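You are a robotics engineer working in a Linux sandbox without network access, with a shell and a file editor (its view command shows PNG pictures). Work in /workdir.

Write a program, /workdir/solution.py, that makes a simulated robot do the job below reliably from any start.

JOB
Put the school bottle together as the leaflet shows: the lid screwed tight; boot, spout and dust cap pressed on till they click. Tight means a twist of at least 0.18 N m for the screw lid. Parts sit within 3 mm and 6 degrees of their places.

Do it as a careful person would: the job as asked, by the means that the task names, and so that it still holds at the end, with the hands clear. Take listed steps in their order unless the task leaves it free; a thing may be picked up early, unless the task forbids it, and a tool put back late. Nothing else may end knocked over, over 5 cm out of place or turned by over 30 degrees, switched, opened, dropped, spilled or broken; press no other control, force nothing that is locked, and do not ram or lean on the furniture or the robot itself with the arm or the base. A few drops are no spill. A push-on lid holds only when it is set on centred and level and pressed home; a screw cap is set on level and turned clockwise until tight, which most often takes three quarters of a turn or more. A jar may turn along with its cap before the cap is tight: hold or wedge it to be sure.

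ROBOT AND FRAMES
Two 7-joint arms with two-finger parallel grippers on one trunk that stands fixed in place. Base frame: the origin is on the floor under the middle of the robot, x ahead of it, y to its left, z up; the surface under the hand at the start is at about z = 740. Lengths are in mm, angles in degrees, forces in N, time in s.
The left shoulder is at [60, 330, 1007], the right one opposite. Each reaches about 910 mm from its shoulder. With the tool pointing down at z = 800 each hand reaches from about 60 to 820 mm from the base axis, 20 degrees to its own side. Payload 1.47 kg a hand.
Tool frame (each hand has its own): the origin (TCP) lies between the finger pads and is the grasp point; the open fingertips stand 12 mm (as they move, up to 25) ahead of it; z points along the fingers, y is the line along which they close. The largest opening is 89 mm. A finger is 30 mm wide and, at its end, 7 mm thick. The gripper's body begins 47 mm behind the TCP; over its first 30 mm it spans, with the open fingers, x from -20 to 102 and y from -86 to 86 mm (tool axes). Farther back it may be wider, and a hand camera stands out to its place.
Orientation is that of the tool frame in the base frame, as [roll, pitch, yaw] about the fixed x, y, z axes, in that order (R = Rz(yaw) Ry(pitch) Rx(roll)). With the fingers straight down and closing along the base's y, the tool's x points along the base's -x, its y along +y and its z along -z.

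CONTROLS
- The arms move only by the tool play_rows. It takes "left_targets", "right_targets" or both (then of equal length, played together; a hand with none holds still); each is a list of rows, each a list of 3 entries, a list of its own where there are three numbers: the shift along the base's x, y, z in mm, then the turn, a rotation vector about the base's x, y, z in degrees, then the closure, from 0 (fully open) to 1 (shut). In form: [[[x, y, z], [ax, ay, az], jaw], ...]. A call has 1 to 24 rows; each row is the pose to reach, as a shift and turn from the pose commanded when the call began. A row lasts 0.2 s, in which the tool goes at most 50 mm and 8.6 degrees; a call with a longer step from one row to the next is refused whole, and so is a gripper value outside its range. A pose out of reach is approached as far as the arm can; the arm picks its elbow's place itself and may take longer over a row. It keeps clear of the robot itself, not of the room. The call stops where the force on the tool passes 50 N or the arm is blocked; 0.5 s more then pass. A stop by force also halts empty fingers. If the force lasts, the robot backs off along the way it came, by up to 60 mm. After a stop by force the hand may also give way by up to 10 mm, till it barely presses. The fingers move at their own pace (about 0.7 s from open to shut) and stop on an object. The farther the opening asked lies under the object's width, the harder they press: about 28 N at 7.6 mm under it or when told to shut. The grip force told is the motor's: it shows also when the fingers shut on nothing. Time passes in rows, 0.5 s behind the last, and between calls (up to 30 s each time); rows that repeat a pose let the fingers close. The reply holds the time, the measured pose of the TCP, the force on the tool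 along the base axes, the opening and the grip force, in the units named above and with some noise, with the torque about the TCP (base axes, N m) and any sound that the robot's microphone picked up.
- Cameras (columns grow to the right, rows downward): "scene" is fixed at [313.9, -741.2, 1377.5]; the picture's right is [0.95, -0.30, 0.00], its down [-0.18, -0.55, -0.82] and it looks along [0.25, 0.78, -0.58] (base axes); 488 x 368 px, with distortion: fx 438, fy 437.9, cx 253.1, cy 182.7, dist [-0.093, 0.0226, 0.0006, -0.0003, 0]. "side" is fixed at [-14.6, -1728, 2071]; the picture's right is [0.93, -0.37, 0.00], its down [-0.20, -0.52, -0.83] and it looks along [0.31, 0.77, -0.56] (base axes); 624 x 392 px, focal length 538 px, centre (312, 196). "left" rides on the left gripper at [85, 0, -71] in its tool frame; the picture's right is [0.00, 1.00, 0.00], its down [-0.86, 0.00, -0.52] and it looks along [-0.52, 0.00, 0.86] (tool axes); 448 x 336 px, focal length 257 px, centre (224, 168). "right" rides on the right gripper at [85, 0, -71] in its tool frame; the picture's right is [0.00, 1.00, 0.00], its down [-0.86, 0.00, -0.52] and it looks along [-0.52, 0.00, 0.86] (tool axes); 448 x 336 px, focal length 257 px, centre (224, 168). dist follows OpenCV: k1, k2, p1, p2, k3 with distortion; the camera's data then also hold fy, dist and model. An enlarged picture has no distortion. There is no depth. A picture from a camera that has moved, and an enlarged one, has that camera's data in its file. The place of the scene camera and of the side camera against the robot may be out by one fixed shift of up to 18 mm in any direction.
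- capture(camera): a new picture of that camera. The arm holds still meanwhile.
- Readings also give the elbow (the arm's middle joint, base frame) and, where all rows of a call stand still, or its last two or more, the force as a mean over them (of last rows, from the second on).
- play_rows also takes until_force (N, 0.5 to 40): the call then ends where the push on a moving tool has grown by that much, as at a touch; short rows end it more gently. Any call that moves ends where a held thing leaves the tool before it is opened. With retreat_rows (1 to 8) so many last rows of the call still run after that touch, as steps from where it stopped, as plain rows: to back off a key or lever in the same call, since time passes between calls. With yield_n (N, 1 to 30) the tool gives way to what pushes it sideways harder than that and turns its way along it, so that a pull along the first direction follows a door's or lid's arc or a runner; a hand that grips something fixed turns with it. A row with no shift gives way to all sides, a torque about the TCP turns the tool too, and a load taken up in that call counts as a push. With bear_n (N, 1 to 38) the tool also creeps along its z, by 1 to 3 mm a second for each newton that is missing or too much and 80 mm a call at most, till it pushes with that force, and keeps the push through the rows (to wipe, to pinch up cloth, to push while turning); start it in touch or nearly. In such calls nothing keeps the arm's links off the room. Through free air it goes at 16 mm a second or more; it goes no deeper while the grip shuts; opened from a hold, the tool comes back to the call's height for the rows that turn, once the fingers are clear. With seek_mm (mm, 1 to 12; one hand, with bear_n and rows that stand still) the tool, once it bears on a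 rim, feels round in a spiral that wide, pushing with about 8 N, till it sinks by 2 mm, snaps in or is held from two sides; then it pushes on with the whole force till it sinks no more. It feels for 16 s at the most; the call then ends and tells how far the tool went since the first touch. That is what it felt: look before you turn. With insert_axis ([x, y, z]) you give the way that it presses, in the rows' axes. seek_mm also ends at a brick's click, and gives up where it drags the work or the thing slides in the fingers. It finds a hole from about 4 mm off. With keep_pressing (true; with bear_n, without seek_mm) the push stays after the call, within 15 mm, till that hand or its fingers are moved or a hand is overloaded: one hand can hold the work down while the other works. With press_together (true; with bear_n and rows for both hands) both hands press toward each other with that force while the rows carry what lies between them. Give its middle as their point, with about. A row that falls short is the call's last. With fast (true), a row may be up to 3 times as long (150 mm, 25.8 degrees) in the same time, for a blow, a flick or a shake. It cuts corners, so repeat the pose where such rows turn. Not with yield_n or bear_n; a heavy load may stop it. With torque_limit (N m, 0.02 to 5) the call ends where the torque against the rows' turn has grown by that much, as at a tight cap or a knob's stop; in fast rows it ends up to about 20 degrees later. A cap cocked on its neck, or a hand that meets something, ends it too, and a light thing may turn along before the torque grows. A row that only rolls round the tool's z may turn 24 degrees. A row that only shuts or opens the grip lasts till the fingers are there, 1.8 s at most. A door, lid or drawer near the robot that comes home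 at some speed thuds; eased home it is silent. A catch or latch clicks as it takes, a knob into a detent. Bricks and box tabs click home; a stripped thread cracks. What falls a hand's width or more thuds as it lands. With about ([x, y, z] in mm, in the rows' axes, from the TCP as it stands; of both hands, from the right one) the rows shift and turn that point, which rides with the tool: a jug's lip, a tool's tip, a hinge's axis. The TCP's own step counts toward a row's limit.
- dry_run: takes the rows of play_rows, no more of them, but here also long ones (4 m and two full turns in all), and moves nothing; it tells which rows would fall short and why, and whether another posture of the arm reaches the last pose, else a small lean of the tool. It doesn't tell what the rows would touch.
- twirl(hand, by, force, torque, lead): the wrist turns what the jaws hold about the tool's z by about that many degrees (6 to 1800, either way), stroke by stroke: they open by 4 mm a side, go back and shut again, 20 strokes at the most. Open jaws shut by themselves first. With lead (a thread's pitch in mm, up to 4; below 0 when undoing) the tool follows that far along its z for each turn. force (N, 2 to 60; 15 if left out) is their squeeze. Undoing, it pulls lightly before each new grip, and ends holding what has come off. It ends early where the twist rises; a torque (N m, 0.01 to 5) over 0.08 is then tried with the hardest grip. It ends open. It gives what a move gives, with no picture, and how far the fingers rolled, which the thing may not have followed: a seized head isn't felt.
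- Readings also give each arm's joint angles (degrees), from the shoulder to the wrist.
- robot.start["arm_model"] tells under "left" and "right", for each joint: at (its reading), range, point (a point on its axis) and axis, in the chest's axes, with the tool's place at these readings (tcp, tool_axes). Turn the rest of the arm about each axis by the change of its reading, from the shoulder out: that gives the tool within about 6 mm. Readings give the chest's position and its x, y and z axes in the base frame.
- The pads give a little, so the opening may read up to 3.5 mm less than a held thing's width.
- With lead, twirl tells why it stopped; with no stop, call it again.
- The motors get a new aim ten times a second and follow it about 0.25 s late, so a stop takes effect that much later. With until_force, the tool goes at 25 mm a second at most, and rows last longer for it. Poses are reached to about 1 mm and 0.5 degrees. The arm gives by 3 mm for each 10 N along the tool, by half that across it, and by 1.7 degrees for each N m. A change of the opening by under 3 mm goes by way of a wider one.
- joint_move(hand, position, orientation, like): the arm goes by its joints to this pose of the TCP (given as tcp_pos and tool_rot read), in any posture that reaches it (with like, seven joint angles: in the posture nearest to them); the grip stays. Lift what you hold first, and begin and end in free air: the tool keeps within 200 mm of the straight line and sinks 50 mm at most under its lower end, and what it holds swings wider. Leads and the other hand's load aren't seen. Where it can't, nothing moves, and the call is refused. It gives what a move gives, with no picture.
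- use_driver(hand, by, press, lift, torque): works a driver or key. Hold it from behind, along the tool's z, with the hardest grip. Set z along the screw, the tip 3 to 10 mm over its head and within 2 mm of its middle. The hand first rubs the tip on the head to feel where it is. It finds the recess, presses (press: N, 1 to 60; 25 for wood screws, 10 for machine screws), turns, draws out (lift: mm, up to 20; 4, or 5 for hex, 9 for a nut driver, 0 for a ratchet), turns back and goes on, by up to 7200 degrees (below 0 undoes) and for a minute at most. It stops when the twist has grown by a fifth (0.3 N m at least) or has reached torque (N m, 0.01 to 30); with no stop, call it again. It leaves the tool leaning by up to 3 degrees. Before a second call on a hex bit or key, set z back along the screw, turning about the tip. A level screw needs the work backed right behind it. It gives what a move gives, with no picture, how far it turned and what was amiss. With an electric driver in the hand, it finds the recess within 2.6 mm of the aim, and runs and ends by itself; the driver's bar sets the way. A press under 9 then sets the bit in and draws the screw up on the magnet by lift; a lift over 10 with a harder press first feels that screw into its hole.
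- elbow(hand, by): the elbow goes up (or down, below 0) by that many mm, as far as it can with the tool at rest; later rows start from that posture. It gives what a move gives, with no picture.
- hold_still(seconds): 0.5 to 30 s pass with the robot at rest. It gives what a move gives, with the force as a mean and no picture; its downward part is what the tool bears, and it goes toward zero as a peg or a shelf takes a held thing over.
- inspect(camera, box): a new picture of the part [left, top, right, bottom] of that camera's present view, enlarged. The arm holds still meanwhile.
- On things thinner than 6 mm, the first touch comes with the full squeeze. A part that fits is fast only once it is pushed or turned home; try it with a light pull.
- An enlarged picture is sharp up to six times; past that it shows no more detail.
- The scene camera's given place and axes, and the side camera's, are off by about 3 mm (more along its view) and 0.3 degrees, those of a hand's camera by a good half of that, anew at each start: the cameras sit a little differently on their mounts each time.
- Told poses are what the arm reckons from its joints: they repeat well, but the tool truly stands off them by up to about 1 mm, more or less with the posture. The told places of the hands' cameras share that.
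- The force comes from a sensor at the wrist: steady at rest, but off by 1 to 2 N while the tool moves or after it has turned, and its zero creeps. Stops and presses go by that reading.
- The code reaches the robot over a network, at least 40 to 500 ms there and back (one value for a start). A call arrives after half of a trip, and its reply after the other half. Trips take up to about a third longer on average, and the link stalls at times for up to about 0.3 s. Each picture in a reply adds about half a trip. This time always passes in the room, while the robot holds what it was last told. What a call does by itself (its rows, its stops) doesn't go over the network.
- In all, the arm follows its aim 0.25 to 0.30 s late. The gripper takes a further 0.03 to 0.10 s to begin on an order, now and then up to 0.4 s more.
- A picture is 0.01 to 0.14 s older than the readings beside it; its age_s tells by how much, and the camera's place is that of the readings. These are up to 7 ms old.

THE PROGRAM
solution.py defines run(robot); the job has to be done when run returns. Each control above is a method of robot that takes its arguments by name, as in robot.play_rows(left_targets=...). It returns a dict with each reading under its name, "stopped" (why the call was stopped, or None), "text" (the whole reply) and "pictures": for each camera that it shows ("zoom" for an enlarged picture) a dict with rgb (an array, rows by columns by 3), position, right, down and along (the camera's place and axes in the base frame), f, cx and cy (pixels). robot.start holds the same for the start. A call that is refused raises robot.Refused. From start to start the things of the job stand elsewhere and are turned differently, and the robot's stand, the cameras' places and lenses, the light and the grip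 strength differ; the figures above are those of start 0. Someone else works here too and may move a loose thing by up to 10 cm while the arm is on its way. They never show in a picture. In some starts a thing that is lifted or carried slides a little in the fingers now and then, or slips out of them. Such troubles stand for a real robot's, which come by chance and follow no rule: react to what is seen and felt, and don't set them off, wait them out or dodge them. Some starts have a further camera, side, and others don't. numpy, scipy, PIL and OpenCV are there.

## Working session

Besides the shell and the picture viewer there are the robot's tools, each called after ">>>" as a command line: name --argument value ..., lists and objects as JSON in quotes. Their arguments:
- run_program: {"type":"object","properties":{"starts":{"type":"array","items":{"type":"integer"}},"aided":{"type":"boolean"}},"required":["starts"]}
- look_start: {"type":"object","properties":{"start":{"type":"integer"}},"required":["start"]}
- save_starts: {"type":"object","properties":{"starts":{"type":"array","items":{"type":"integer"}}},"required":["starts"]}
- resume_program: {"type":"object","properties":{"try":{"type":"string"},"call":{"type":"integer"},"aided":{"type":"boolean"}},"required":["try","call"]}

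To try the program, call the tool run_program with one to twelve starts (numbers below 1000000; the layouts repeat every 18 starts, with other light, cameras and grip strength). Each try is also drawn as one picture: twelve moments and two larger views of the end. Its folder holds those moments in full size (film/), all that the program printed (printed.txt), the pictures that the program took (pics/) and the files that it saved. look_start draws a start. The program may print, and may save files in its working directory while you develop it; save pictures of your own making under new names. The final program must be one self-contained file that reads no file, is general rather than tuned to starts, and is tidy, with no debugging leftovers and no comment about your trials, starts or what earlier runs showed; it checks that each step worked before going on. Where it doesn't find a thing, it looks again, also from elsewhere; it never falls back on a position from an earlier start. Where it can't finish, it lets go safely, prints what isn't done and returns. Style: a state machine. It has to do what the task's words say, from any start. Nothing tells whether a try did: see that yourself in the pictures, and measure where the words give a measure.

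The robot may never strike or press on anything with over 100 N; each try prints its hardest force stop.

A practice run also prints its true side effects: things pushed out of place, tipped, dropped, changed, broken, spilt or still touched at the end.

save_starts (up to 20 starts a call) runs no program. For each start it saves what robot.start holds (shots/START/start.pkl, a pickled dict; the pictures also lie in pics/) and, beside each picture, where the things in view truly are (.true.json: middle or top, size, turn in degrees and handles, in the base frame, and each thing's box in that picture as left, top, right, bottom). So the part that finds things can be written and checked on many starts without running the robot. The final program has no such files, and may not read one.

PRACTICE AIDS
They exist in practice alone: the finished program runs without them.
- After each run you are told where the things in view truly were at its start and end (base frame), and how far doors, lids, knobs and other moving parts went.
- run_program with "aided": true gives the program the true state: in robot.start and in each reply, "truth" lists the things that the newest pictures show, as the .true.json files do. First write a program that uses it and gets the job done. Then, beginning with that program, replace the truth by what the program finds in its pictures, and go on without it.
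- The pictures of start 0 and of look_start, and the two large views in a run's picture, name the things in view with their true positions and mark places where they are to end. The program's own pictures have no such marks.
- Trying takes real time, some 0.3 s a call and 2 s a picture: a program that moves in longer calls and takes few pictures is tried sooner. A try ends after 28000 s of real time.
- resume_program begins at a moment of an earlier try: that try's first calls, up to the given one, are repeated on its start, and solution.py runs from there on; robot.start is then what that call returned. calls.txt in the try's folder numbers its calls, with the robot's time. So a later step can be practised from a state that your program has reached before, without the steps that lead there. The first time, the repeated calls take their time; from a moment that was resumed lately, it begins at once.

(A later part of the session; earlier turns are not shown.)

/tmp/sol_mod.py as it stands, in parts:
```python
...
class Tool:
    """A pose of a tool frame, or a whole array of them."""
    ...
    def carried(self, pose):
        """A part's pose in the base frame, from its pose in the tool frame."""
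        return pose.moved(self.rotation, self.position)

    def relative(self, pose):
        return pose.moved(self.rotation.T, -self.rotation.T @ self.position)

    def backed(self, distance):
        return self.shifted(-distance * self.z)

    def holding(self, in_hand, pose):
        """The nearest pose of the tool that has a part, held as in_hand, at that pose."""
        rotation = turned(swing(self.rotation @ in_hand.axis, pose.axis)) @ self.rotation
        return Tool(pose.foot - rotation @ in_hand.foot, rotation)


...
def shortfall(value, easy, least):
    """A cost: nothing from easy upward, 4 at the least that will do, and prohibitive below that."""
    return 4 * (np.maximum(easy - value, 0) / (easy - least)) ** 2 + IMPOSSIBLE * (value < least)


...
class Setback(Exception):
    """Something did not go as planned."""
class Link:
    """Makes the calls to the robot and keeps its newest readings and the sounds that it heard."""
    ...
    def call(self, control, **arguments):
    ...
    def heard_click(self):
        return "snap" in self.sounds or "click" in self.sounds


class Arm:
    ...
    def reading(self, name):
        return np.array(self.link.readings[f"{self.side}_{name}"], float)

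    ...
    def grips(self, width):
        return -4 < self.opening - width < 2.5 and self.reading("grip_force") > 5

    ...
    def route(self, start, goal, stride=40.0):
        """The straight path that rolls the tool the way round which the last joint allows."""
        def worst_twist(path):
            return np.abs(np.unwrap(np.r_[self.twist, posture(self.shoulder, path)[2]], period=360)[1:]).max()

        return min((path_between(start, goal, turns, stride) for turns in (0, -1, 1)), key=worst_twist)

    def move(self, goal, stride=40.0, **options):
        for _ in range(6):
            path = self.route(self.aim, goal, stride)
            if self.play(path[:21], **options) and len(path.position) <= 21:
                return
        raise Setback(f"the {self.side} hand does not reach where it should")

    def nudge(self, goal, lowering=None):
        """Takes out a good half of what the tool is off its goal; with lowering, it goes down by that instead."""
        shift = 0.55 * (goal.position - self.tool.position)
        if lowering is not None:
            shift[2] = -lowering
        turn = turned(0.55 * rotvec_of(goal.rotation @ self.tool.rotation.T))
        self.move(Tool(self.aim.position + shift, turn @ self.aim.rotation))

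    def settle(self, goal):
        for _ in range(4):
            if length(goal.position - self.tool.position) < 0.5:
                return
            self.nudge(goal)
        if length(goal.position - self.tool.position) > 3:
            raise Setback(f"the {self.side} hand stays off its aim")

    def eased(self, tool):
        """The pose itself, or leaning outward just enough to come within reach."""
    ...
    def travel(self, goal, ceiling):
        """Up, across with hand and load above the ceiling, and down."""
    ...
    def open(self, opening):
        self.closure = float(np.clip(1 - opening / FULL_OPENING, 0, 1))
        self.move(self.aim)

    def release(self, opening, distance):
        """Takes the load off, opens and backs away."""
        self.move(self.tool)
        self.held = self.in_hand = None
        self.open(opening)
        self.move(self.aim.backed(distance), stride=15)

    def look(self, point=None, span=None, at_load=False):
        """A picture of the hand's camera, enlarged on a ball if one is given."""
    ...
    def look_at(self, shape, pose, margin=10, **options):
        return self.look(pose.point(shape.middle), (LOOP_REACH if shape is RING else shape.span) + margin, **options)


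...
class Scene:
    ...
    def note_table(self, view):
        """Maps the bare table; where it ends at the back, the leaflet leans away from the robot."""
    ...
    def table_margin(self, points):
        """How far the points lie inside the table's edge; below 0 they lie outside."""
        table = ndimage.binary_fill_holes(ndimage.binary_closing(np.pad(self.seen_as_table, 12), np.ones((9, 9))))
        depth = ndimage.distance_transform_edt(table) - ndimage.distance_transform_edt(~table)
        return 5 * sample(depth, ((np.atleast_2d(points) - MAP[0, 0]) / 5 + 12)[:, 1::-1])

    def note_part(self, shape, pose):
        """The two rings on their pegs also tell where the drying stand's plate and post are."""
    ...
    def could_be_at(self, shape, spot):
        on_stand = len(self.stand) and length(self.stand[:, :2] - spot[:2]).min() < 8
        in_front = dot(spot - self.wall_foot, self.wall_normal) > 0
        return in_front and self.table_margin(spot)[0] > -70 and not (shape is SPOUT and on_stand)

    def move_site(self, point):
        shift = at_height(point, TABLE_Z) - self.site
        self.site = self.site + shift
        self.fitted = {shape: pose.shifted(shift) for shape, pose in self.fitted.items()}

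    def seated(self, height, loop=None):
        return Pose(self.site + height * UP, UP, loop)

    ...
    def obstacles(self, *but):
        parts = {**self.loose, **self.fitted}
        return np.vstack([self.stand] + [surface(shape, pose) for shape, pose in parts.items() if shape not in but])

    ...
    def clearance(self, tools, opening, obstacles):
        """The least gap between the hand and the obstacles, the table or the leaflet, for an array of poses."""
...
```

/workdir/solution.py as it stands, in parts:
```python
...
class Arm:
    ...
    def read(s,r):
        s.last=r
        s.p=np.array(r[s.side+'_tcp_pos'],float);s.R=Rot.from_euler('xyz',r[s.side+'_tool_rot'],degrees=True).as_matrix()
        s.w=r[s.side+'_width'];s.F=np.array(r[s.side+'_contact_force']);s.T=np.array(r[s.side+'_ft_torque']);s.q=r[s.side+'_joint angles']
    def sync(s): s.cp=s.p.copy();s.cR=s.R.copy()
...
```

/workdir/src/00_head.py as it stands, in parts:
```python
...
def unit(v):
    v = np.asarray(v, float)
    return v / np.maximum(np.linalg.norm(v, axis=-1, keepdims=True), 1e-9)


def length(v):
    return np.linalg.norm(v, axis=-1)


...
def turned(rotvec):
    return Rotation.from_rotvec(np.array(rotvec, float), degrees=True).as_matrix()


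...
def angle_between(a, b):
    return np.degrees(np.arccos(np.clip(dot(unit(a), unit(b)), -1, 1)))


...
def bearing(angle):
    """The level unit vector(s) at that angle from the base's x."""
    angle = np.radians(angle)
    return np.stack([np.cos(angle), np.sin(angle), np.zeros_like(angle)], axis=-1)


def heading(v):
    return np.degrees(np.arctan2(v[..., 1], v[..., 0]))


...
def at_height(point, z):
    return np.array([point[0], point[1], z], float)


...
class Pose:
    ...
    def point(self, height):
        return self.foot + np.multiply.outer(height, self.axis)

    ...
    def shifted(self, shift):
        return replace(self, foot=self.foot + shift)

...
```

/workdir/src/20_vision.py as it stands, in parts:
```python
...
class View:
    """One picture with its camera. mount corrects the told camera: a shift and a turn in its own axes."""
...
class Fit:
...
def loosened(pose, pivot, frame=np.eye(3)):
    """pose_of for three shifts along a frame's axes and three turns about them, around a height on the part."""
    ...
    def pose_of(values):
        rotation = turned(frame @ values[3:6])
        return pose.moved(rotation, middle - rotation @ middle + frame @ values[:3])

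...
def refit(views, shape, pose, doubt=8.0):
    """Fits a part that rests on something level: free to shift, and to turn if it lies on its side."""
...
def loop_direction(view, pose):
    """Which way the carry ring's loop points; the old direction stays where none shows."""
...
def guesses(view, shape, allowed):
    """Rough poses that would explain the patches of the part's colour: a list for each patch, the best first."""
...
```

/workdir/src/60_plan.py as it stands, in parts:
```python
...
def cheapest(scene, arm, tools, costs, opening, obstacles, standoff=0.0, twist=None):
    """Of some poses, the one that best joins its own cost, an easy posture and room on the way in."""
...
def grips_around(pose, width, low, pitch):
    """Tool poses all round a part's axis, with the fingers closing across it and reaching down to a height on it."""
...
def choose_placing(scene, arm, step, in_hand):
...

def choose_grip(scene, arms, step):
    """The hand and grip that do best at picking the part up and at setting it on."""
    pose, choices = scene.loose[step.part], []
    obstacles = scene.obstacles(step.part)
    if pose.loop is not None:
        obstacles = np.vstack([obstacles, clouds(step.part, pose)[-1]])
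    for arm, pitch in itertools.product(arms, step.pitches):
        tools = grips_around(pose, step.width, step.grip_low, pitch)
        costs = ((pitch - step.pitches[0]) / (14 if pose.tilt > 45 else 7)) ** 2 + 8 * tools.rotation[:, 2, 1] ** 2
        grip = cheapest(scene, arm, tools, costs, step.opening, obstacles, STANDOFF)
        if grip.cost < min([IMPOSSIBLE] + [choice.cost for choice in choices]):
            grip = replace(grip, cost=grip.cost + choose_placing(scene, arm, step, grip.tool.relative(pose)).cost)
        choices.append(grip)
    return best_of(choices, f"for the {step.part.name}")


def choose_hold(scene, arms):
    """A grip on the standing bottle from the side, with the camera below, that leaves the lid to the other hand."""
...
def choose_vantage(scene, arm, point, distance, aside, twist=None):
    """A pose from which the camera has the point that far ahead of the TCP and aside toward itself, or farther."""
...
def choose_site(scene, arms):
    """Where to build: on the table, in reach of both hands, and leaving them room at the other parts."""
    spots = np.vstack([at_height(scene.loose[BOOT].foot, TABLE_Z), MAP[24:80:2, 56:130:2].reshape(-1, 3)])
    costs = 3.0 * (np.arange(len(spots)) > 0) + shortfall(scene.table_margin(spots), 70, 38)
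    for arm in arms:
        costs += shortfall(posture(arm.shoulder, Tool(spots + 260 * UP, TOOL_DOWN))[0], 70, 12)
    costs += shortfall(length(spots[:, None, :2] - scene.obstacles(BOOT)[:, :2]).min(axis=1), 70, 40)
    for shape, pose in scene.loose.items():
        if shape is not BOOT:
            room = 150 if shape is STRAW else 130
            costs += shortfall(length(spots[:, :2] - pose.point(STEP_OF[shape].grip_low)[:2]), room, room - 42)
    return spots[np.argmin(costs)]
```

View /workdir/view/a.png

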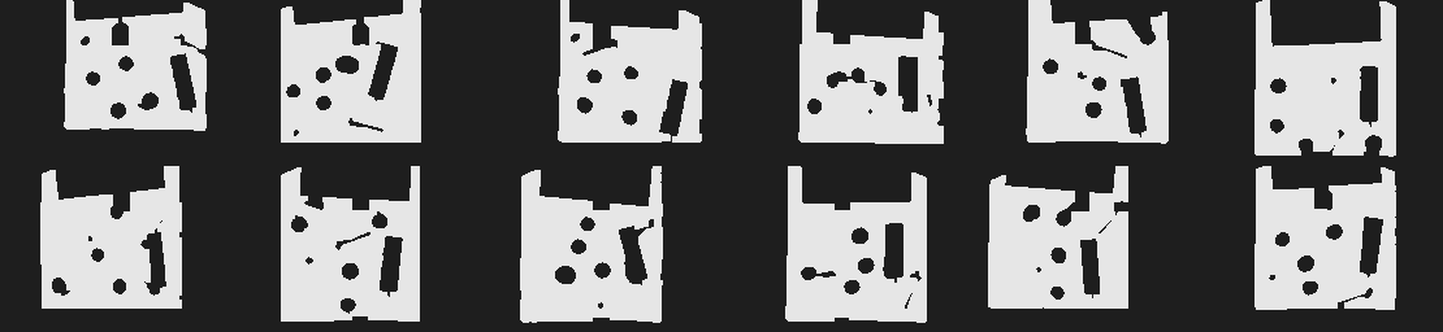

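```bash
cd /workdir && python3 - <<'EOF'
p='src/60_plan.py';s=open(p).read()
s=s.replace("""shortfall(scene.table_margin(spots), 70, 38)
""","""shortfall(scene.table_margin(spots), 70, 38)
    costs += (spots[:, 1] / 200) ** 2
""")
s=s.replace('''def choose_grip(scene, arms, step):
    """The hand and grip that do best at picking the part up and at setting it on."""''','''def choose_grip(scene, arms, step):
    """The hand and grip that do best at picking the part up and at setting it on; the first hand is preferred."""''')
s=s.replace("grip = cheapest(scene, arm, tools, costs, step.opening, obstacles, STANDOFF)","grip = cheapest(scene, arm, tools, costs + 0.7 * arms.index(arm), step.opening, obstacles, STANDOFF)")
open(p,'w').write(s)
EOF
cat > src/70_job.py <<'EOF'
# ---------------------------------------------------------------- the job

class State(Enum):
    SURVEY = auto()
    CALIBRATE = auto()
    PLAN = auto()
    APPROACH = auto()
    GRASP = auto()
    CARRY = auto()
    SET_ON = auto()
    CHECK = auto()
    STEADY = auto()
    SCREW = auto()
    RECOVER = auto()
    GIVE_UP = auto()
    FINISH = auto()
    END = auto()


STATIONS = (("left", 520, 230), ("right", 520, -270), ("left", 420, 110), ("right", 600, -150),
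            ("left", 620, 330), ("right", 420, -380))
STATION_HEIGHT = 1100.0
GOOD_FIT = 0.5
MOST_SETBACKS = 8  # at one step


class Job:
    def __init__(self, robot):
        self.link = Link(robot)
        self.arms = {side: Arm(self.link, side) for side in ("left", "right")}
        self.arm = self.arms["left"]  # the arm at work
        self.holder = None  # the arm that steadies the bottle
        self.scene = Scene()
        self.grip = None  # where the tool takes the part
        self.clicked = set()
        self.lid_tight = False
        self.finished = 0  # steps that are done and checked
        self.setbacks = 0

    def run(self):
        state = State.SURVEY
        while state is not State.END:
            try:
                state = getattr(self, state.name.lower())()
            except Setback as setback:
                print(f"{state.name}: {setback}")
                self.setbacks += 1
                if state in (State.GIVE_UP, State.FINISH):
                    state = State.END
                else:
                    state = State.RECOVER if self.setbacks <= MOST_SETBACKS else State.GIVE_UP
        missing = ", ".join(step.part.name for step in STEPS[self.finished:])
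        print(f"Not done: {missing}." if missing else "The bottle is put together.")

    @property
    def step(self):
        return STEPS[self.finished]

    # ------------------------------------------------------------ states

    def survey(self):
        """Looks over the table from one place after another until all loose parts are found."""
        scene = self.scene
        held = [arm.held for arm in self.arms.values()]
        missing = [step.part for step in STEPS[self.finished:] if step.part not in held]
        for number, (side, x, y) in enumerate(STATIONS):
            if number >= 2 and not missing:
                break
            arm = self.take_turn(self.arms[side])
            arm.travel(Tool(np.array([x, y, STATION_HEIGHT]), turned(90 * arm.sign * UP) @ TOOL_DOWN), scene.ceiling)
            if not arm.held:
                arm.open(FULL_OPENING)
            view = arm.look()
            scene.note_table(view)
            for shape in list(missing):
                pose = self.spot(view, shape)
                if pose:
                    scene.note_part(shape, pose)
                    missing.remove(shape)
        if missing:
            raise Setback("not found: " + ", ".join(shape.name for shape in missing))
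        return State.PLAN if all(arm.calibrated for arm in self.arms.values()) else State.CALIBRATE

    def calibrate(self):
        """Finds how each camera sits on its hand, from views of one part from all sides."""
        for arm in (self.arm, self.other(self.arm)):
            if not arm.calibrated:
                self.take_turn(arm)
                arm.mount, arm.calibrated = self.measure_mount(), True
        return State.SURVEY

    def plan(self):
        scene = self.scene
        if self.finished == len(STEPS):
            return State.FINISH
        for arm in self.arms.values():
            if arm.held:
                self.take_turn(arm)
                return State.CARRY
        if self.step.part is BOOT:
            scene.site = choose_site(scene, self.arms.values())
            if length(scene.site - scene.loose[BOOT].foot) < 3:
                scene.fitted[BOOT] = scene.loose.pop(BOOT)
                return self.advance()
        choice = choose_grip(scene, [self.arm, self.other(self.arm)], self.step)
        self.take_turn(choice.arm)
        self.grip = choice.tool
        return State.APPROACH

    def approach(self):
        """Lines up over the part and measures it from there."""
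        arm, part = self.arm, self.step.part
        arm.open(self.step.opening)
        arm.travel(arm.eased(self.grip.backed(STANDOFF)), self.scene.ceiling)
        expected = self.scene.loose[part]
        pose = self.measure(part, expected)
        if pose is None:
            raise Setback(f"the {part.name} is no longer where it was")
        grip = self.grip.holding(self.grip.relative(expected), pose)
        self.scene.note_part(part, pose)
        if length(grip.position - self.grip.position) > 8:
            return State.PLAN
        self.grip = grip
        return State.GRASP

    def grasp(self):
        arm, step, part = self.arm, self.step, self.step.part
        arm.move(self.grip.backed(STANDOFF - 8))
        arm.move(self.grip, stride=5, until_force=8)
        arm.settle(self.grip)
        pose = self.measure(part, self.scene.loose[part], doubt=2)
        if pose is None or length(pose.point(step.grip_low) - self.scene.loose[part].point(step.grip_low)) > 4:
            raise Setback(f"the {part.name} is not between the fingers")
        arm.open(0)
        if not arm.grips(step.width):
            raise Setback(f"the fingers stopped at {arm.opening:.0f} mm, which is not the {part.name}'s width")
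        seen = arm.tool.relative(pose)
        arm.held, arm.in_hand = part, replace(seen, foot=seen.foot * [1, 0, 1], axis=unit(seen.axis * [1, 0, 1]))
        del self.scene.loose[part]
        arm.move(arm.aim.shifted(30 * UP), stride=6)
        return State.CARRY

    def carry(self):
        """Brings the part beside the top of the stack, where the camera has both in view."""
        arm, step, scene = self.arm, self.step, self.scene
        self.placing = choose_placing(scene, arm, step, arm.in_hand).tool
        if step.part is STRAW:
            beside = choose_vantage(scene, arm, at_height(scene.site, scene.stack_top), 75, 45).tool
        else:
            beside = self.over_stack().shifted(-50 * self.placing.x)
        arm.travel(arm.eased(beside), scene.ceiling)
        self.measure_load()
        if step.mark:
            self.measure_site()
        return State.SET_ON

    def set_on(self):
        """Lowers the part in small steps until it is felt to sit, or heard to click."""
        arm, step, scene = self.arm, self.step, self.scene
        self.placing = self.placing.holding(arm.in_hand, scene.seated(step.seat))
        entry = self.over_stack(6)
        if length(arm.tool.position - entry.position) > 90 or angle_between(arm.tool.z, entry.z) > 15:
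            arm.travel(self.over_stack(), scene.ceiling)
        else:
            arm.move(self.over_stack())
        arm.move(entry)
        arm.settle(entry)
        unloaded = arm.reading("contact_force")[2]
        self.link.sounds = ""
        while True:
            gap = arm.tool.position[2] - self.placing.position[2]
            push = arm.reading("contact_force")[2] - unloaded
            if push > step.push or gap < -6 or (gap > 3.5 and push > 7) or self.link.heard_click():
                break
            entering = arm.tool.position[2] > entry.position[2] - 14
            arm.nudge(self.placing, lowering=2.0 if entering else np.clip(gap - 14, 1.5, 15))
        if self.link.heard_click():
            self.clicked.add(step.part)
        elif gap > 3.5:
            raise Setback(f"the {step.part.name} stops {gap:.0f} mm above its place")
        scene.fitted[step.part] = scene.seated(step.seat, arm.tool.carried(arm.in_hand).loop)
        arm.release(step.opening, STANDOFF)
        return State.CHECK

    def check(self):
        """Looks from two places whether the part sits where it belongs."""
        arm, step, scene = self.arm, self.step, self.scene
        shape = {BOTTLE: MOUTH, STRAW: FLANGE}.get(step.part, step.part)
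        expected = scene.fitted[step.part]
        views = []
        for aside in (0, 70):
            self.go(choose_vantage(scene, arm, at_height(scene.site, scene.stack_top), 50, aside).tool)
            views.append(arm.look_at(shape, expected))
        fit = fit_outline(views, shape, loosened(expected, shape.middle), (4, 4, 4, 4, 4, 0.01))
        off = fit.pose.point(shape.middle) - expected.point(shape.middle)
        if fit.quality < GOOD_FIT or abs(off[2]) > 2.5 or fit.pose.tilt > 5:
            raise Setback(f"the {step.part.name} is not seen in its place")
        scene.move_site(fit.pose.point(shape.middle))
        if step.part is RING:
            scene.fitted[RING] = replace(scene.fitted[RING], loop=loop_direction(views[-1], fit.pose))
        if step.clicks and step.part not in self.clicked:
            raise Setback(f"the {step.part.name} has not clicked")
        if step.part is LID and not self.lid_tight:
            return State.STEADY
        return self.advance()

    def steady(self):
        """One hand takes the bottle from the side, so that it cannot turn along with the lid."""
        choice = choose_hold(self.scene, self.arms.values())
        arm = self.take_turn(choice.arm)
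        arm.open(FULL_OPENING)
        arm.travel(choice.tool.backed(1.5 * STANDOFF), self.scene.ceiling)
        pose = self.measure(BOTTLE, self.scene.fitted[BOTTLE], least=0.3)
        if pose is None or length(pose.foot - self.scene.fitted[BOTTLE].foot) > 8:
            raise Setback("the bottle is no longer where it was")
        self.holder = arm
        arm.move(choice.tool, stride=5, until_force=8)
        arm.settle(choice.tool)
        arm.open(0)
        if not arm.grips(STEP_OF[BOTTLE].width):
            raise Setback("the steadying hand has not got the bottle")
        self.arm = self.other(arm)
        return State.SCREW

    def screw(self):
        arm, scene, step = self.arm, self.scene, self.step
        tools = grips_around(scene.fitted[LID], step.width, step.grip_low, 0)
        grip = cheapest(scene, arm, tools, 0.0, step.opening, scene.obstacles(*scene.fitted), twist=60).tool
        arm.open(step.opening)
        arm.travel(grip.backed(STANDOFF), scene.ceiling + 40)
        pose = self.measure(LID, scene.fitted[LID])
        if pose is None:
            raise Setback("the lid is not seen on the bottle")
        grip = grip.shifted(at_height(pose.foot - scene.site, 0))
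        scene.move_site(pose.foot)
        arm.move(grip, stride=5, until_force=8)
        arm.settle(grip)
        for _ in range(3):
            reply = self.link.call("twirl", hand=arm.side, by=720, force=15, torque=TIGHTENING_TORQUE, lead=THREAD_PITCH)
            if reply["stopped"]:
                break
        arm.aim = arm.tool
        torque = self.try_lid()
        arm.release(step.opening, STANDOFF)
        self.let_bottle_go()
        if torque < PROOF_TORQUE:
            raise Setback(f"the lid holds only {torque:.2f} N m")
        print(f"The lid holds {torque:.2f} N m.")
        self.lid_tight = True
        scene.fitted[LID] = scene.seated(LID_TIGHT_SEAT)
        return State.CHECK

    def recover(self):
        arm = self.arm
        arm.aim = arm.tool
        if arm.held and arm.grips(STEP_OF[arm.held].width):
            pass
        else:
            arm.release(min(max(arm.opening + 10, self.step.opening), FULL_OPENING), STANDOFF)
        if self.holder:
            self.let_bottle_go()
        self.scene.fitted.pop(self.step.part, None)
        return State.SURVEY

    def give_up(self):
        return State.FINISH

    def finish(self):
        for arm in (self.arm, self.other(self.arm)):
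            self.park(arm)
        return State.END

    # ------------------------------------------------------------ what the states share

    def advance(self):
        self.finished += 1
        self.setbacks = 0
        return State.PLAN

    def other(self, arm):
        return self.arms["right" if arm.side == "left" else "left"]

    def park(self, arm):
        place = np.array([300.0, 470.0 * arm.sign, 1080.0])
        if length(arm.tool.position - place) > 60:
            yaw = heading(place - arm.shoulder) + np.clip(arm.twist, -100, 100)
            arm.travel(Tool(place, turned(yaw * UP) @ TOOL_DOWN), self.scene.ceiling)

    def take_turn(self, arm):
        """Only one arm is over the table at a time."""
        self.park(self.other(arm))
        self.arm = arm
        return arm

    def go(self, goal):
        """Moves the empty hand: straight where that is short and clear, else over the top."""
        arm = self.arm
        path = arm.route(arm.tool, goal, stride=15)
        if length(goal.position - arm.tool.position) < 170 \
                and self.scene.clearance(path, arm.opening, self.scene.obstacles()).min() > 12:
            arm.move(goal)
        else:
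            arm.travel(goal, self.scene.ceiling)

    def over_stack(self, gap=20):
        top = self.scene.stack_top if self.step.mark else TABLE_Z
        return self.placing.shifted(UP * (top + gap - TABLE_Z - self.step.seat))

    def spot(self, view, shape):
        """The pose of a part that is somewhere in a wide view, proved in an enlarged picture."""
        def allowed(spot):
            return length((spot - view.position)[:2]) < 520 and self.scene.could_be_at(shape, spot)

        for poses in guesses(view, shape, allowed)[:3]:
            close = self.arm.look_at(shape, poses[0], margin=20)
            fit = max((refit([close], shape, pose) for pose in poses), key=lambda fit: fit.quality)
            if fit.quality > GOOD_FIT:
                return fit.pose
        return None

    def measure(self, shape, expected, doubt=8.0, least=GOOD_FIT):
        fit = refit([self.arm.look_at(shape, expected)], shape, expected, doubt)
        return fit.pose if fit.quality > least else None

    def measure_site(self):
        mark, owner = self.step.mark
        pose = self.measure(mark, self.scene.fitted[owner])
        if pose is None:
            raise Setback(f"the {mark.name} is no longer where it was")
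        self.scene.move_site(pose.point(mark.middle))

    def measure_load(self):
        """Follows a part that has slid or turned between the pads."""
        arm, step = self.arm, self.step
        if not arm.grips(step.width):
            raise Setback(f"the {step.part.name} has slipped out")
        tool = arm.tool
        expected = tool.carried(arm.in_hand)
        view = arm.look_at(step.part, expected, at_load=True)
        fit = fit_outline([view], step.part, loosened(expected, step.grip_low, tool.rotation), (3, 0.5, 3, 0.5, 3, 0.5))

    def measure_mount(self):
        arm, scene = self.arm, self.scene
        first = 115 if arm.twist > 0 else -115
        stances = ((170, 40, first), (80, 10, first), (80, 10, 0), (80, 10, -first), (215, -20, -first))
        tours = {shape: [choose_vantage(scene, arm, scene.loose[shape].point(shape.middle), *stance)
                         for stance in stances] for shape in (LID, CAP, BOOT, SEAL)}
        shape = min(tours, key=lambda shape: sum(choice.cost for choice in tours[shape]))
        views = []
        for choice in tours[shape]:
            self.go(choice.tool)
            views.append(arm.look_at(shape, scene.loose[shape]))
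            fit = refit(views[-1:], shape, scene.loose[shape])
            if fit.quality < GOOD_FIT:
                raise Setback(f"the {shape.name} is no longer where it was")

        def remount(values):
            for view in views:
                view.remount(values[6:])

        fit = fit_outline(views, shape, loosened(scene.loose[shape], 0), (8, 8, 0.3, 0.05, 0.05, 0.05, 2, 2, 3, 0.2, 0.2, 0.3),
                          prepare=remount)
        if fit.quality < GOOD_FIT:
            raise Setback(f"the views of the {shape.name} do not agree")
        return fit.values[6:]


def run(robot):
    Job(robot).run()
EOF
cat > dev/harness.py <<'EOF'


# ======== development harness
import pickle as _pk, time as _tm, traceback as _tb
np.set_printoptions(precision=1, suppress=True, linewidth=220)
_LOG = []; _FITS = []; _T = {}; _N = [0, 0]; _SEEN = {}
_NAMES = {'boot': 'bottle boot', 'lid': 'screw lid', 'spout': 'drinking spout', 'straw': 'drinking straw', 'bottle': 'school bottle', "bottle's mouth": 'school bottle', "straw's flange": 'drinking straw'}
def _log(*a): _LOG.append(' '.join(str(x) for x in a))
_call0 = Link.call
def _call(self, control, **kw):
    r = _call0(self, control, **kw); _N[0] += 1
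    if control in ('capture', 'inspect'):
        _N[1] += 1
        for p in r['pictures'].values(): p['n'] = _N[0]
        for t in r.get('truth', ()):
            if 'centre' not in t: continue
            _T[t['name']] = t
        return r
    side = kw.get('hand') or ('left' if 'left_targets' in kw else 'right')
    extra = [x[:200] for x in r['text'].split('\n') if not x.startswith(('left_', 'left j', 'right_', 'right j', 'chest', 'clock'))]
    _log(f"    #{_N[0]} t{r['clock']} {side[0]} {control[:5]}{len(kw.get(side + '_targets', ()))}", r[side + '_tcp_pos'], r[side + '_tool_rot'], 'w', r[side + '_width'], 'g', r[side + '_grip_force'], 'F', r[side + '_contact_force'], 'Tz', r[side + '_ft_torque'][2], 'q', [int(q) for q in r[side + '_joint angles']], *(['!!'] + extra if extra else []))
    return r
Link.call = _call
_view0 = View.__init__
def _view(self, picture, *a):
    _view0(self, picture, *a); self.picture = picture
View.__init__ = _view
_fit0 = fit_outline
def fit_outline(views, shape, pose_of, spreads, *a, **kw):
    f = _fit0(views, shape, pose_of, spreads, *a, **kw); t = _T.get(_NAMES.get(shape.name, shape.name)); err = ''
    if t:
        full = {MOUTH: BOTTLE, FLANGE: STRAW}.get(shape, shape); c = np.array(t['centre'])
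        if shape is RING: c = c - 14 * bearing(t['yaw'])
        err = f"err {f.pose.point(full.middle) - c} true tilt {t['tilt']}"
    _log(f"  fit{len(_FITS)} #{_N[0]} {shape.name} q{f.quality:.2f} n{f.count} at {f.pose.point(shape.middle)} tilt {f.pose.tilt:.1f} d {f.values}", err)
    _FITS.append(([(v.picture, v.tint, v.position, v.axes, np.packbits(v.hidden)) for v in views], shape.name, vars(pose_of(np.zeros(len(spreads)))), vars(f.pose), spreads, f.quality, t))
    return f
def _wrap(name):
    f0 = getattr(Job, name)
    def f(self):
        _log(name.upper(), STEPS[min(self.finished, 7)].part.name, self.arm.side, f"#{_N[0]} t{self.link.readings['clock']}")
        try: return f0(self)
        except Setback as e: _log('SETBACK', e); raise
    setattr(Job, name, f)
for _s in State:
    if _s is not State.END: _wrap(_s.name.lower())
def run(robot):
    try: Job(robot).run()
    except Exception: print(_tb.format_exc()[-700:])
    open('log.txt', 'w').write('\n'.join(_LOG) + '\n'); _pk.dump(_FITS, open('fits.pkl', 'wb'))
EOF
cat > tools/build.sh <<'EOF'
#!/bin/bash
cd /workdir; if [ "$1" = final ]; then cat src/*.py > solution.py; else cat src/*.py dev/harness.py $@ > solution.py; fi; python3 -c "import ast;ast.parse(open('solution.py').read())" && wc -l solution.py
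EOF
chmod +x tools/build.sh; tools/build.sh; df -h /workdir | tail -1
```

```text
1387 solution.py
/dev/vda        252G  1.9G   80G   3% /
```

>>> run_program --starts '[7]' --aided true

```text
start 7: the program ran to its end; ended at 654 s after 501 calls; force stops 0; side effects: none; picture: runs/014_start7/film.png
truly, at the start (base frame, mm): bottle boot middle [492.0, 42.0, 753.0], turned 83.0 degrees; carry ring middle [434.0, -107.0, 762.0], turned 174.0 degrees; drinking straw middle [608.0, 33.0, 753.0], turned -144.0 degrees; sealing ring middle [523.0, -116.0, 760.0], turned 84.0 degrees; school bottle middle [671.0, 237.0, 813.0], turned 154.0 degrees; screw lid middle [682.0, -73.0, 761.0], turned -71.0 degrees; drinking spout middle [531.0, 197.0, 755.0], turned 2.0 degrees; dust cap middle [361.0, 50.0, 764.0], turned -52.0 degrees; drying stand middle [518.0, -115.0, 770.0], turned -96.0 degrees
truly, at the end (base frame, mm): bottle boot middle [382.0, 180.0, 753.0], turned 114.0 degrees; carry ring middle [368.0, 182.0, 871.0], turned 174.0 degrees; drinking straw middle [382.0, 180.0, 837.0], turned 60.0 degrees; sealing ring middle [382.0, 180.0, 896.0], turned 128.0 degrees; school bottle middle [382.0, 180.0, 818.0], turned 143.0 degrees; screw lid middle [393.0, -1855.0, 766.0], turned 91.0 degrees; drinking spout middle [531.0, 197.0, 755.0], turned 2.0 degrees; dust cap middle [361.0, 50.0, 764.0], turned -52.0 degrees; heat knob middle [488.0, -660.0, 749.0], turned -40.0 degrees
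CARRY: stopped in row 10 (right hand): the held thing left the tool; the commanded pose is now the measured one
CARRY: stopped in row 6 (right hand): the held thing left the tool; the commanded pose is now the measured one
SURVEY: not found: lid
SURVEY: not found: lid
SURVEY: not found: lid
SURVEY: not found: lid
SURVEY: not found: lid
SURVEY: not found: lid
SURVEY: not found: lid
Not done: lid, spout, dust cap.
```

```bash
cd /workdir; grep -v '^    #' runs/014_start7/log.txt | cut -c1-190 | head -120; grep '!!' runs/014_start7/log.txt | cut -c1-250
```

```text
SURVEY boot left #0 t0.0
  fit0 #6 boot q1.00 n212 at [496.2  39.6 752.9] tilt 0.0 d [-0.3  0.2  0.  -0.  -0.   0. ] err [ 4.2 -2.4 -0.1] true tilt 0
  fit1 #7 bottle q0.73 n183 at [675.7 234.7 812.8] tilt 0.0 d [ 2.4 -0.9  0.   0.  -0.  -0. ] err [ 4.7 -2.3 -0.2] true tilt 0
  fit2 #7 bottle q0.23 n218 at [720.5 219.8 768.1] tilt 92.2 d [3.1 3.2 0.1 0.7 2.1 4.8] err [ 49.5 -17.2 -44.9] true tilt 0
  fit3 #8 carry ring q0.89 n146 at [ 452.9 -111.3  761.4] tilt 0.0 d [ 1.7 -0.1 -0.   0.  -0.  -0. ] err [ 5.  -2.8 -0.6] true tilt 0
  fit4 #8 carry ring q0.44 n146 at [ 451.1 -128.5  744.1] tilt 0.0 d [ 2.9  0.8  0.  -0.  -0.   0. ] err [  3.2 -20.  -17.9] true tilt 0
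  fit5 #9 straw q1.00 n250 at [612.9  31.5 753.8] tilt 82.6 d [-2.3  4.   0.4  0.4  0.1  3.1] err [ 4.9 -1.5  0.8] true tilt 83
  fit6 #10 sealing ring q1.00 n114 at [ 527.7 -119.5  759.7] tilt 0.0 d [-0.3  1.1  0.  -0.  -0.  -0. ] err [ 4.7 -3.5 -0.3] true tilt 0
  fit7 #10 sealing ring q0.53 n114 at [ 527.2 -137.1  742.3] tilt 0.0 d [-1.1  2.   0.  -0.   0.  -0. ] err [  4.2 -21.1 -17.7] true tilt 0
  fit8 #11 lid q0.99 n194 at [687.8 -76.9 760.5] tilt 0.0 d [-1.  -0.4  0.   0.  -0.  -0. ] err [ 5.8 -3.9 -0.5] true tilt 0
  fit9 #11 lid q0.45 n206 at [688.6 -66.8 765.9] tilt 88.8 d [ 0.9 -1.2 -0.  -0.2 -1.1 -4.7] err [6.6 6.2 4.9] true tilt 0
  fit10 #12 spout q0.97 n143 at [536.2 194.4 755.6] tilt 0.0 d [ 0.2 -0.3  0.   0.  -0.  -0. ] err [ 5.2 -2.6  0.6] true tilt 0
  fit11 #12 spout q0.21 n155 at [536.1 187.6 754. ] tilt 90.7 d [-0.1 -1.8 -0.2  0.7 -0.  -0.9] err [ 5.1 -9.4 -1. ] true tilt 0
  fit12 #13 dust cap q0.95 n219 at [365.8  48.5 763.8] tilt 0.0 d [ 0.3 -0.4 -0.  -0.  -0.   0. ] err [ 4.8 -1.5 -0.2] true tilt 0
  fit13 #13 dust cap q0.58 n242 at [367.2  49.6 761.1] tilt 86.8 d [-1.  -2.3 -3.9  2.8 -1.7 -4.1] err [ 6.2 -0.4 -2.9] true tilt 0
CALIBRATE boot right #17 t22.3
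  fit14 #19 sealing ring q0.99 n115 at [ 524.8 -115.7  759.6] tilt 0.0 d [-2.9  3.8 -0.  -0.   0.  -0. ] err [ 1.8  0.3 -0.4] true tilt 0
  fit15 #21 sealing ring q0.98 n109 at [ 524.5 -116.1  759.6] tilt 0.0 d [-3.2  3.4 -0.1 -0.  -0.  -0. ] err [ 1.5 -0.1 -0.4] true tilt 0
  fit16 #23 sealing ring q1.00 n108 at [ 522.4 -115.3  759.6] tilt 0.0 d [-5.3  4.2 -0.1  0.  -0.  -0. ] err [-0.6  0.7 -0.4] true tilt 0
  fit17 #25 sealing ring q1.00 n109 at [ 523.3 -117.4  759.7] tilt 0.0 d [-4.4  2.1  0.   0.  -0.  -0. ] err [ 0.3 -1.4 -0.3] true tilt 0
  fit18 #27 sealing ring q1.00 n113 at [ 523.5 -116.9  759.6] tilt 0.0 d [-4.2  2.6 -0.   0.   0.  -0. ] err [ 0.5 -0.9 -0.4] true tilt 0
  fit19 #27 sealing ring q0.86 n552 at [ 523.6 -116.1  759.7] tilt 0.0 d [-4.1  3.4  0.   0.   0.   0.   1.9 -0.8 -0.2 -0.1 -0.3  0.3] err [ 0.6 -0.1 -0.3] true tilt 0
  fit20 #30 boot q0.99 n170 at [494.9  39.5 753. ] tilt 0.0 d [-1.3 -0.1  0.1 -0.   0.  -0. ] err [ 2.9 -2.5  0. ] true tilt 0
  fit21 #32 boot q0.98 n166 at [494.8  40.3 753. ] tilt 0.0 d [-1.4  0.6  0.2 -0.  -0.  -0. ] err [ 2.8 -1.7  0. ] true tilt 0
  fit22 #34 boot q1.00 n169 at [489.4  40.7 752.9] tilt 0.0 d [-6.8  1.1  0.   0.   0.   0. ] err [-2.6 -1.3 -0.1] true tilt 0
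  fit23 #36 boot q0.99 n168 at [492.7  45.8 753.2] tilt 0.0 d [-3.5  6.2  0.3  0.  -0.   0. ] err [0.7 3.8 0.2] true tilt 0
  fit24 #38 boot q0.99 n170 at [492.8  46.1 753. ] tilt 0.0 d [-3.4  6.5  0.1  0.   0.   0. ] err [0.8 4.1 0. ] true tilt 0
  fit25 #38 boot q0.96 n839 at [492.4  42.3 752.9] tilt 0.0 d [-3.9  2.7  0.   0.  -0.   0.  -2.5 -0.9 -0.6  0.2 -0.1 -0.1] err [ 0.4  0.3 -0.1] true tilt 0
SURVEY boot left #38 t52.0
  fit26 #43 boot q1.00 n208 at [493.2  43.5 752.8] tilt 0.0 d [ 0.   0.1 -0.1  0.  -0.   0. ] err [ 1.2  1.5 -0.2] true tilt 0
  fit27 #44 bottle q0.73 n180 at [672.  237.6 812.7] tilt 0.0 d [ 0.9  0.4 -0.   0.  -0.  -0. ] err [ 1.   0.6 -0.3] true tilt 0
  fit28 #44 bottle q0.21 n217 at [717.3 222.6 768.1] tilt 91.9 d [3.9 2.9 0.1 0.6 1.8 4.5] err [ 46.3 -14.4 -44.9] true tilt 0
  fit29 #45 carry ring q0.88 n143 at [ 449.9 -106.2  761.4] tilt 0.0 d [ 1.4  2.6 -0.   0.  -0.  -0. ] err [ 2.   2.3 -0.6] true tilt 0
  fit30 #45 carry ring q0.47 n148 at [ 448.1 -123.6  744.1] tilt 0.0 d [ 2.4  0.1  0.  -0.  -0.   0. ] err [  0.2 -15.1 -17.9] true tilt 0
  fit31 #46 straw q0.98 n250 at [609.5  35.  753. ] tilt 82.3 d [-2.   3.4 -0.5  0.7  0.2  3.2] err [ 1.5  2.  -0. ] true tilt 83
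  fit32 #47 sealing ring q1.00 n112 at [ 524.4 -114.2  759.6] tilt 0.0 d [-0.3  0.7 -0.   0.   0.   0. ] err [ 1.4  1.8 -0.4] true tilt 0
  fit33 #47 sealing ring q0.55 n115 at [ 524.  -131.9  742.3] tilt 0.0 d [-1.   1.4  0.  -0.   0.  -0. ] err [  1.  -15.9 -17.7] true tilt 0
  fit34 #48 lid q0.98 n189 at [683.6 -71.8 760.5] tilt 0.0 d [-1.1  2.2 -0.   0.   0.   0. ] err [ 1.6  1.2 -0.5] true tilt 0
  fit35 #48 lid q0.40 n207 at [684.2 -60.9 766.1] tilt 88.9 d [ 0.8 -0.6  0.2 -0.2 -1.  -2.1] err [ 2.2 12.1  5.1] true tilt 0
  fit36 #49 spout q0.96 n138 at [532.9 197.6 755.6] tilt 0.0 d [ 0.4 -0.2  0.   0.   0.   0. ] err [1.9 0.6 0.6] true tilt 0
  fit37 #49 spout q0.24 n147 at [529.4 206.8 754. ] tilt 88.9 d [-1.5  2.8 -0.2  1.1  0.4  2.5] err [-1.6  9.8 -1. ] true tilt 0
  fit38 #50 dust cap q0.93 n227 at [363.1  52.2 763.7] tilt 0.0 d [ 0.5 -0.3 -0.1 -0.   0.   0. ] err [ 2.1  2.2 -0.3] true tilt 0
  fit39 #50 dust cap q0.56 n240 at [364.8  53.4 761.8] tilt 84.7 d [-0.5 -2.1 -3.2  4.5 -2.8 -3.8] err [ 3.8  3.4 -2.2] true tilt 0
PLAN boot right #54 t70.3
APPROACH boot right #54 t70.3
  fit40 #58 boot q1.00 n168 at [492.5  42.3 752.9] tilt 0.0 d [-0.7 -1.2  0.1  0.  -0.   0. ] err [ 0.5  0.3 -0.1] true tilt 0
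GRASP boot right #58 t77.1
  fit41 #65 boot q0.99 n186 at [492.   42.  753.1] tilt 0.0 d [-0.5 -0.3  0.2  0.  -0.   0. ] err [0.  0.  0.1] true tilt 0
CARRY boot right #67 t88.0
  fit42 #71 boot q1.00 n118 at [336.2 204.5 771.8] tilt 0.3 d [-0.1  0.1 -0.1 -0.   0.1 -0. ] err [ 0.2 -0.5 -0.2] true tilt 0
SET_ON boot right #71 t94.1
CHECK boot right #83 t104.7
  fit43 #87 boot q1.00 n256 at [380.  179.8 753. ] tilt 0.5 d [-0.  -0.2  0.1  0.3 -0.4  0. ] err [ 1.  -0.2 -0. ] true tilt 0
PLAN bottle right #87 t107.7
APPROACH bottle left #89 t114.7
  fit44 #92 bottle q0.60 n177 at [671.5 237.2 812.7] tilt 0.0 d [-0.5 -0.4 -0.   0.  -0.  -0. ] err [ 0.5  0.2 -0.3] true tilt 0
GRASP bottle left #92 t119.4
  fit45 #95 bottle q0.66 n172 at [671.4 236.9 812.7] tilt 0.0 d [-0.1 -0.3 -0.   0.  -0.  -0. ] err [ 0.4 -0.1 -0.3] true tilt 0
CARRY bottle left #97 t127.9
  fit46 #101 bottle q0.70 n123 at [372.2 130.  858.3] tilt 0.4 d [-0.1  0.2  0.6 -0.2  0.4 -0. ] err [ 0.2 -0.  -0.7] true tilt 0
  fit47 #102 boot q0.98 n166 at [380.3 180.5 752.9] tilt 0.0 d [ 0.3  0.7  0.1  0.  -0.   0. ] err [ 1.3  0.5 -0.1] true tilt 0
SET_ON bottle left #102 t132.0
CHECK bottle left #123 t150.2
  fit48 #127 bottle's mouth q0.74 n174 at [381.9 180.1 890.2] tilt 2.1 d [ 1.6 -0.4 -0.1  1.5 -1.5 -0. ] err [ 2.9  2.  -0.3] true tilt 0
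PLAN carry ring left #127 t152.6
APPROACH carry ring left #127 t152.6
  fit49 #131 carry ring q0.90 n143 at [ 449.2 -108.4  761.4] tilt 0.0 d [-0.7 -2.1  0.   0.   0.   0. ] err [ 1.3  0.1 -0.6] true tilt 0
GRASP carry ring left #131 t158.1
  fit50 #135 carry ring q0.92 n144 at [ 448.5 -108.4  761.5] tilt 0.0 d [-0.7 -0.   0.   0.  -0.   0. ] err [ 0.6  0.1 -0.5] true tilt 0
CARRY carry ring left #137 t167.4
  fit51 #140 carry ring q0.87 n83 at [333.2 171.8 915.1] tilt 1.2 d [ 0.1  0.1 -0.9  0.   1.2 -0. ] err [0.3 0.2 0.1] true tilt 2
  fit52 #141 bottle's mouth q0.75 n87 at [382.  180.2 890.2] tilt 0.0 d [ 0.1  0.1 -0.1  0.  -0.   0. ] err [ 1.   0.2 -0.3] true tilt 0
SET_ON carry ring left #141 t171.7
CHECK carry ring left #165 t192.7
  fit53 #169 carry ring q0.77 n233 at [382.3 180.3 870.4] tilt 3.0 d [ 0.3  0.  -0.4 -0.1  3.   0. ] err [ 0.4 -0.3 -0.6] true tilt 0
PLAN straw left #169 t194.8
APPROACH straw left #169 t194.8
  fit54 #173 straw q1.00 n202 at [608.8  34.  752.8] tilt 83.2 d [-0.7 -1.  -0.1 -0.8 -0.4  0.2] err [ 0.8  1.  -0.2] true tilt 83
GRASP straw left #173 t199.9
  fit55 #176 straw q0.98 n124 at [608.9  33.7 754. ] tilt 82.9 d [ 0.1 -0.3  1.1  0.3  0.1 -0.1] err [0.9 0.7 1. ] true tilt 83
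CARRY straw left #178 t206.9
  fit56 #181 straw q0.99 n145 at [397.8 155.1 941.8] tilt 83.2 d [-0.6 -0.4  0.4  0.   0.3 -0. ] err [-0.2  1.1  0.8] true tilt 83
  fit57 #182 bottle's mouth q0.57 n69 at [382.  180.6 890.3] tilt 0.0 d [-0.3  0.4  0.  -0.  -0.   0. ] err [ 1.   0.6 -0.2] true tilt 0
SET_ON straw left #182 t211.8
CHECK straw left #214 t243.2
  fit58 #218 straw's flange q0.74 n219 at [382.8 180.  901.2] tilt 0.5 d [ 0.9 -0.6  0.2 -0.3  0.4 -0. ] err [ 0.4 -0.4 -0.2] true tilt 0
PLAN sealing ring left #218 t248.1
APPROACH sealing ring left #218 t248.1
  fit59 #222 sealing ring q1.00 n108 at [ 523.6 -115.8  759.7] tilt 0.0 d [-0.8 -1.6  0.   0.  -0.   0. ] err [ 0.6  0.2 -0.3] true tilt 0
GRASP sealing ring left #222 t253.5
  fit60 #225 sealing ring q1.00 n108 at [ 523.  -115.7  759.9] tilt 0.0 d [-0.5  0.1  0.2  0.   0.   0. ] err [ 0.   0.3 -0.1] true tilt 0
CARRY sealing ring left #227 t261.1
  fit61 #230 sealing ring q0.60 n62 at [333.  188.2 935.2] tilt 0.8 d [ 0.1  0.1 -1.3  0.  -1.   0. ] err [ 0.   0.2 -0.8] true tilt 4
  fit62 #231 straw's flange q0.73 n121 at [382.5 179.7 901.1] tilt 0.0 d [-0.4 -0.2  0.1  0.   0.   0. ] err [ 0.5 -0.3 -0.4] true tilt 0
SET_ON sealing ring left #231 t265.0
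CHECK sealing ring left #254 t284.4
  fit63 #258 sealing ring q1.00 n220 at [382.8 180.2 896.4] tilt 0.7 d [ 0.4  0.5  0.4 -0.2 -0.7 -0. ] err [0.8 0.2 0.4] true tilt 0
PLAN lid left #258 t286.8
APPROACH lid right #259 t290.2
  fit64 #263 lid q0.90 n169 at [683.2 -73.3 760.3] tilt 0.0 d [-0.4 -1.5 -0.1  0.   0.   0. ] err [ 1.2 -0.3 -0.7] true tilt 0
GRASP lid right #263 t298.4
  fit65 #266 lid q0.94 n189 at [683.  -73.4 760.2] tilt 0.0 d [-0.3 -0.1 -0.2  0.  -0.   0. ] err [ 1.  -0.4 -0.8] true tilt 0
CARRY lid right #268 t306.1
SETBACK stopped in row 10 (right hand): the held thing left the tool; the commanded pose is now the measured one
RECOVER lid right #270 t310.6
SURVEY lid right #273 t314.3
  fit66 #278 lid q0.91 n170 at [479.2  52.5 760.5] tilt 0.0 d [-0.6 -0.7 -0.   0.  -0.  -0. ] err [ 1.2  1.5 -0.5] true tilt 0
  fit67 #278 lid q0.45 n204 at [475.6  57.1 766.3] tilt 93.2 d [-1.1 -1.7  0.4  1.6 -2.8 -1.9] err [-2.4  6.1  5.3] true tilt 0
  fit68 #279 spout q0.95 n141 at [533.  197.4 755.6] tilt 0.0 d [ 0.2 -0.4  0.   0.   0.  -0. ] err [2.  0.4 0.6] true tilt 0
  fit69 #279 spout q0.25 n148 at [533.1 209.1 753.8] tilt 89.5 d [ 0.4  3.5 -0.4  0.5 -0.  -0.3] err [ 2.1 12.1 -1.2] true tilt 0
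  fit70 #280 dust cap q0.90 n219 at [363.1  51.9 763.7] tilt 0.0 d [ 0.6 -0.3 -0.1 -0.   0.   0. ] err [ 2.1  1.9 -0.3] true tilt 0
  fit71 #280 dust cap q0.57 n240 at [364.6  52.9 761.3] tilt 85.8 d [-0.6 -2.4 -3.7  3.6 -2.2 -3.8] err [ 3.6  2.9 -2.7] true tilt 0
PLAN lid right #284 t331.6
APPROACH lid right #284 t331.6
  fit72 #288 lid q0.79 n169 at [478.2  50.6 760.3] tilt 0.0 d [-1.  -1.9 -0.1 -0.  -0.  -0. ] err [ 0.2 -0.4 -0.7] true tilt 0
GRASP lid right #288 t337.4
  fit73 #293 lid q0.89 n186 at [477.8  50.8 760.3] tilt 0.0 d [-0.4  0.2 -0.1  0.  -0.   0. ] err [-0.2 -0.2 -0.7] true tilt 0
CARRY lid right #295 t347.6
SETBACK stopped in row 6 (right hand): the held thing left the tool; the commanded pose is now the measured one
RECOVER lid right #297 t351.0
    #120 t146.8 l play_1 [380.8, 180.8, 864.9] [180.0, -0.1, 79.9] w 56.1 g 27.9 F [-0.5, 1.0, 2.4] Tz 0.01 q [0, -14, 25, 149, 8, 44, 98] !! heard: snap
    #270 t310.6 r play_10 [358.9, 137.1, 960.9] [180.0, 0.0, 50.0] w 0.0 g 20.6 F [-0.7, 0.4, 0.1] Tz 0.0 q [-1, 50, 85, 93, -50, 84, 38] !! heard: thud stopped in row 10 (right hand): the held thing left the tool; the commanded pose is now the measu
    #297 t351.0 r play_6 [379.7, 200.4, 959.5] [179.7, 0.3, -71.2] w 0.0 g 17.3 F [-3.1, 1.0, -1.0] Tz -0.01 q [18, 48, 66, 74, -43, 83, 152] !! heard: thud stopped in row 6 (right hand): the held thing left the tool; the commanded pose is now the me
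```

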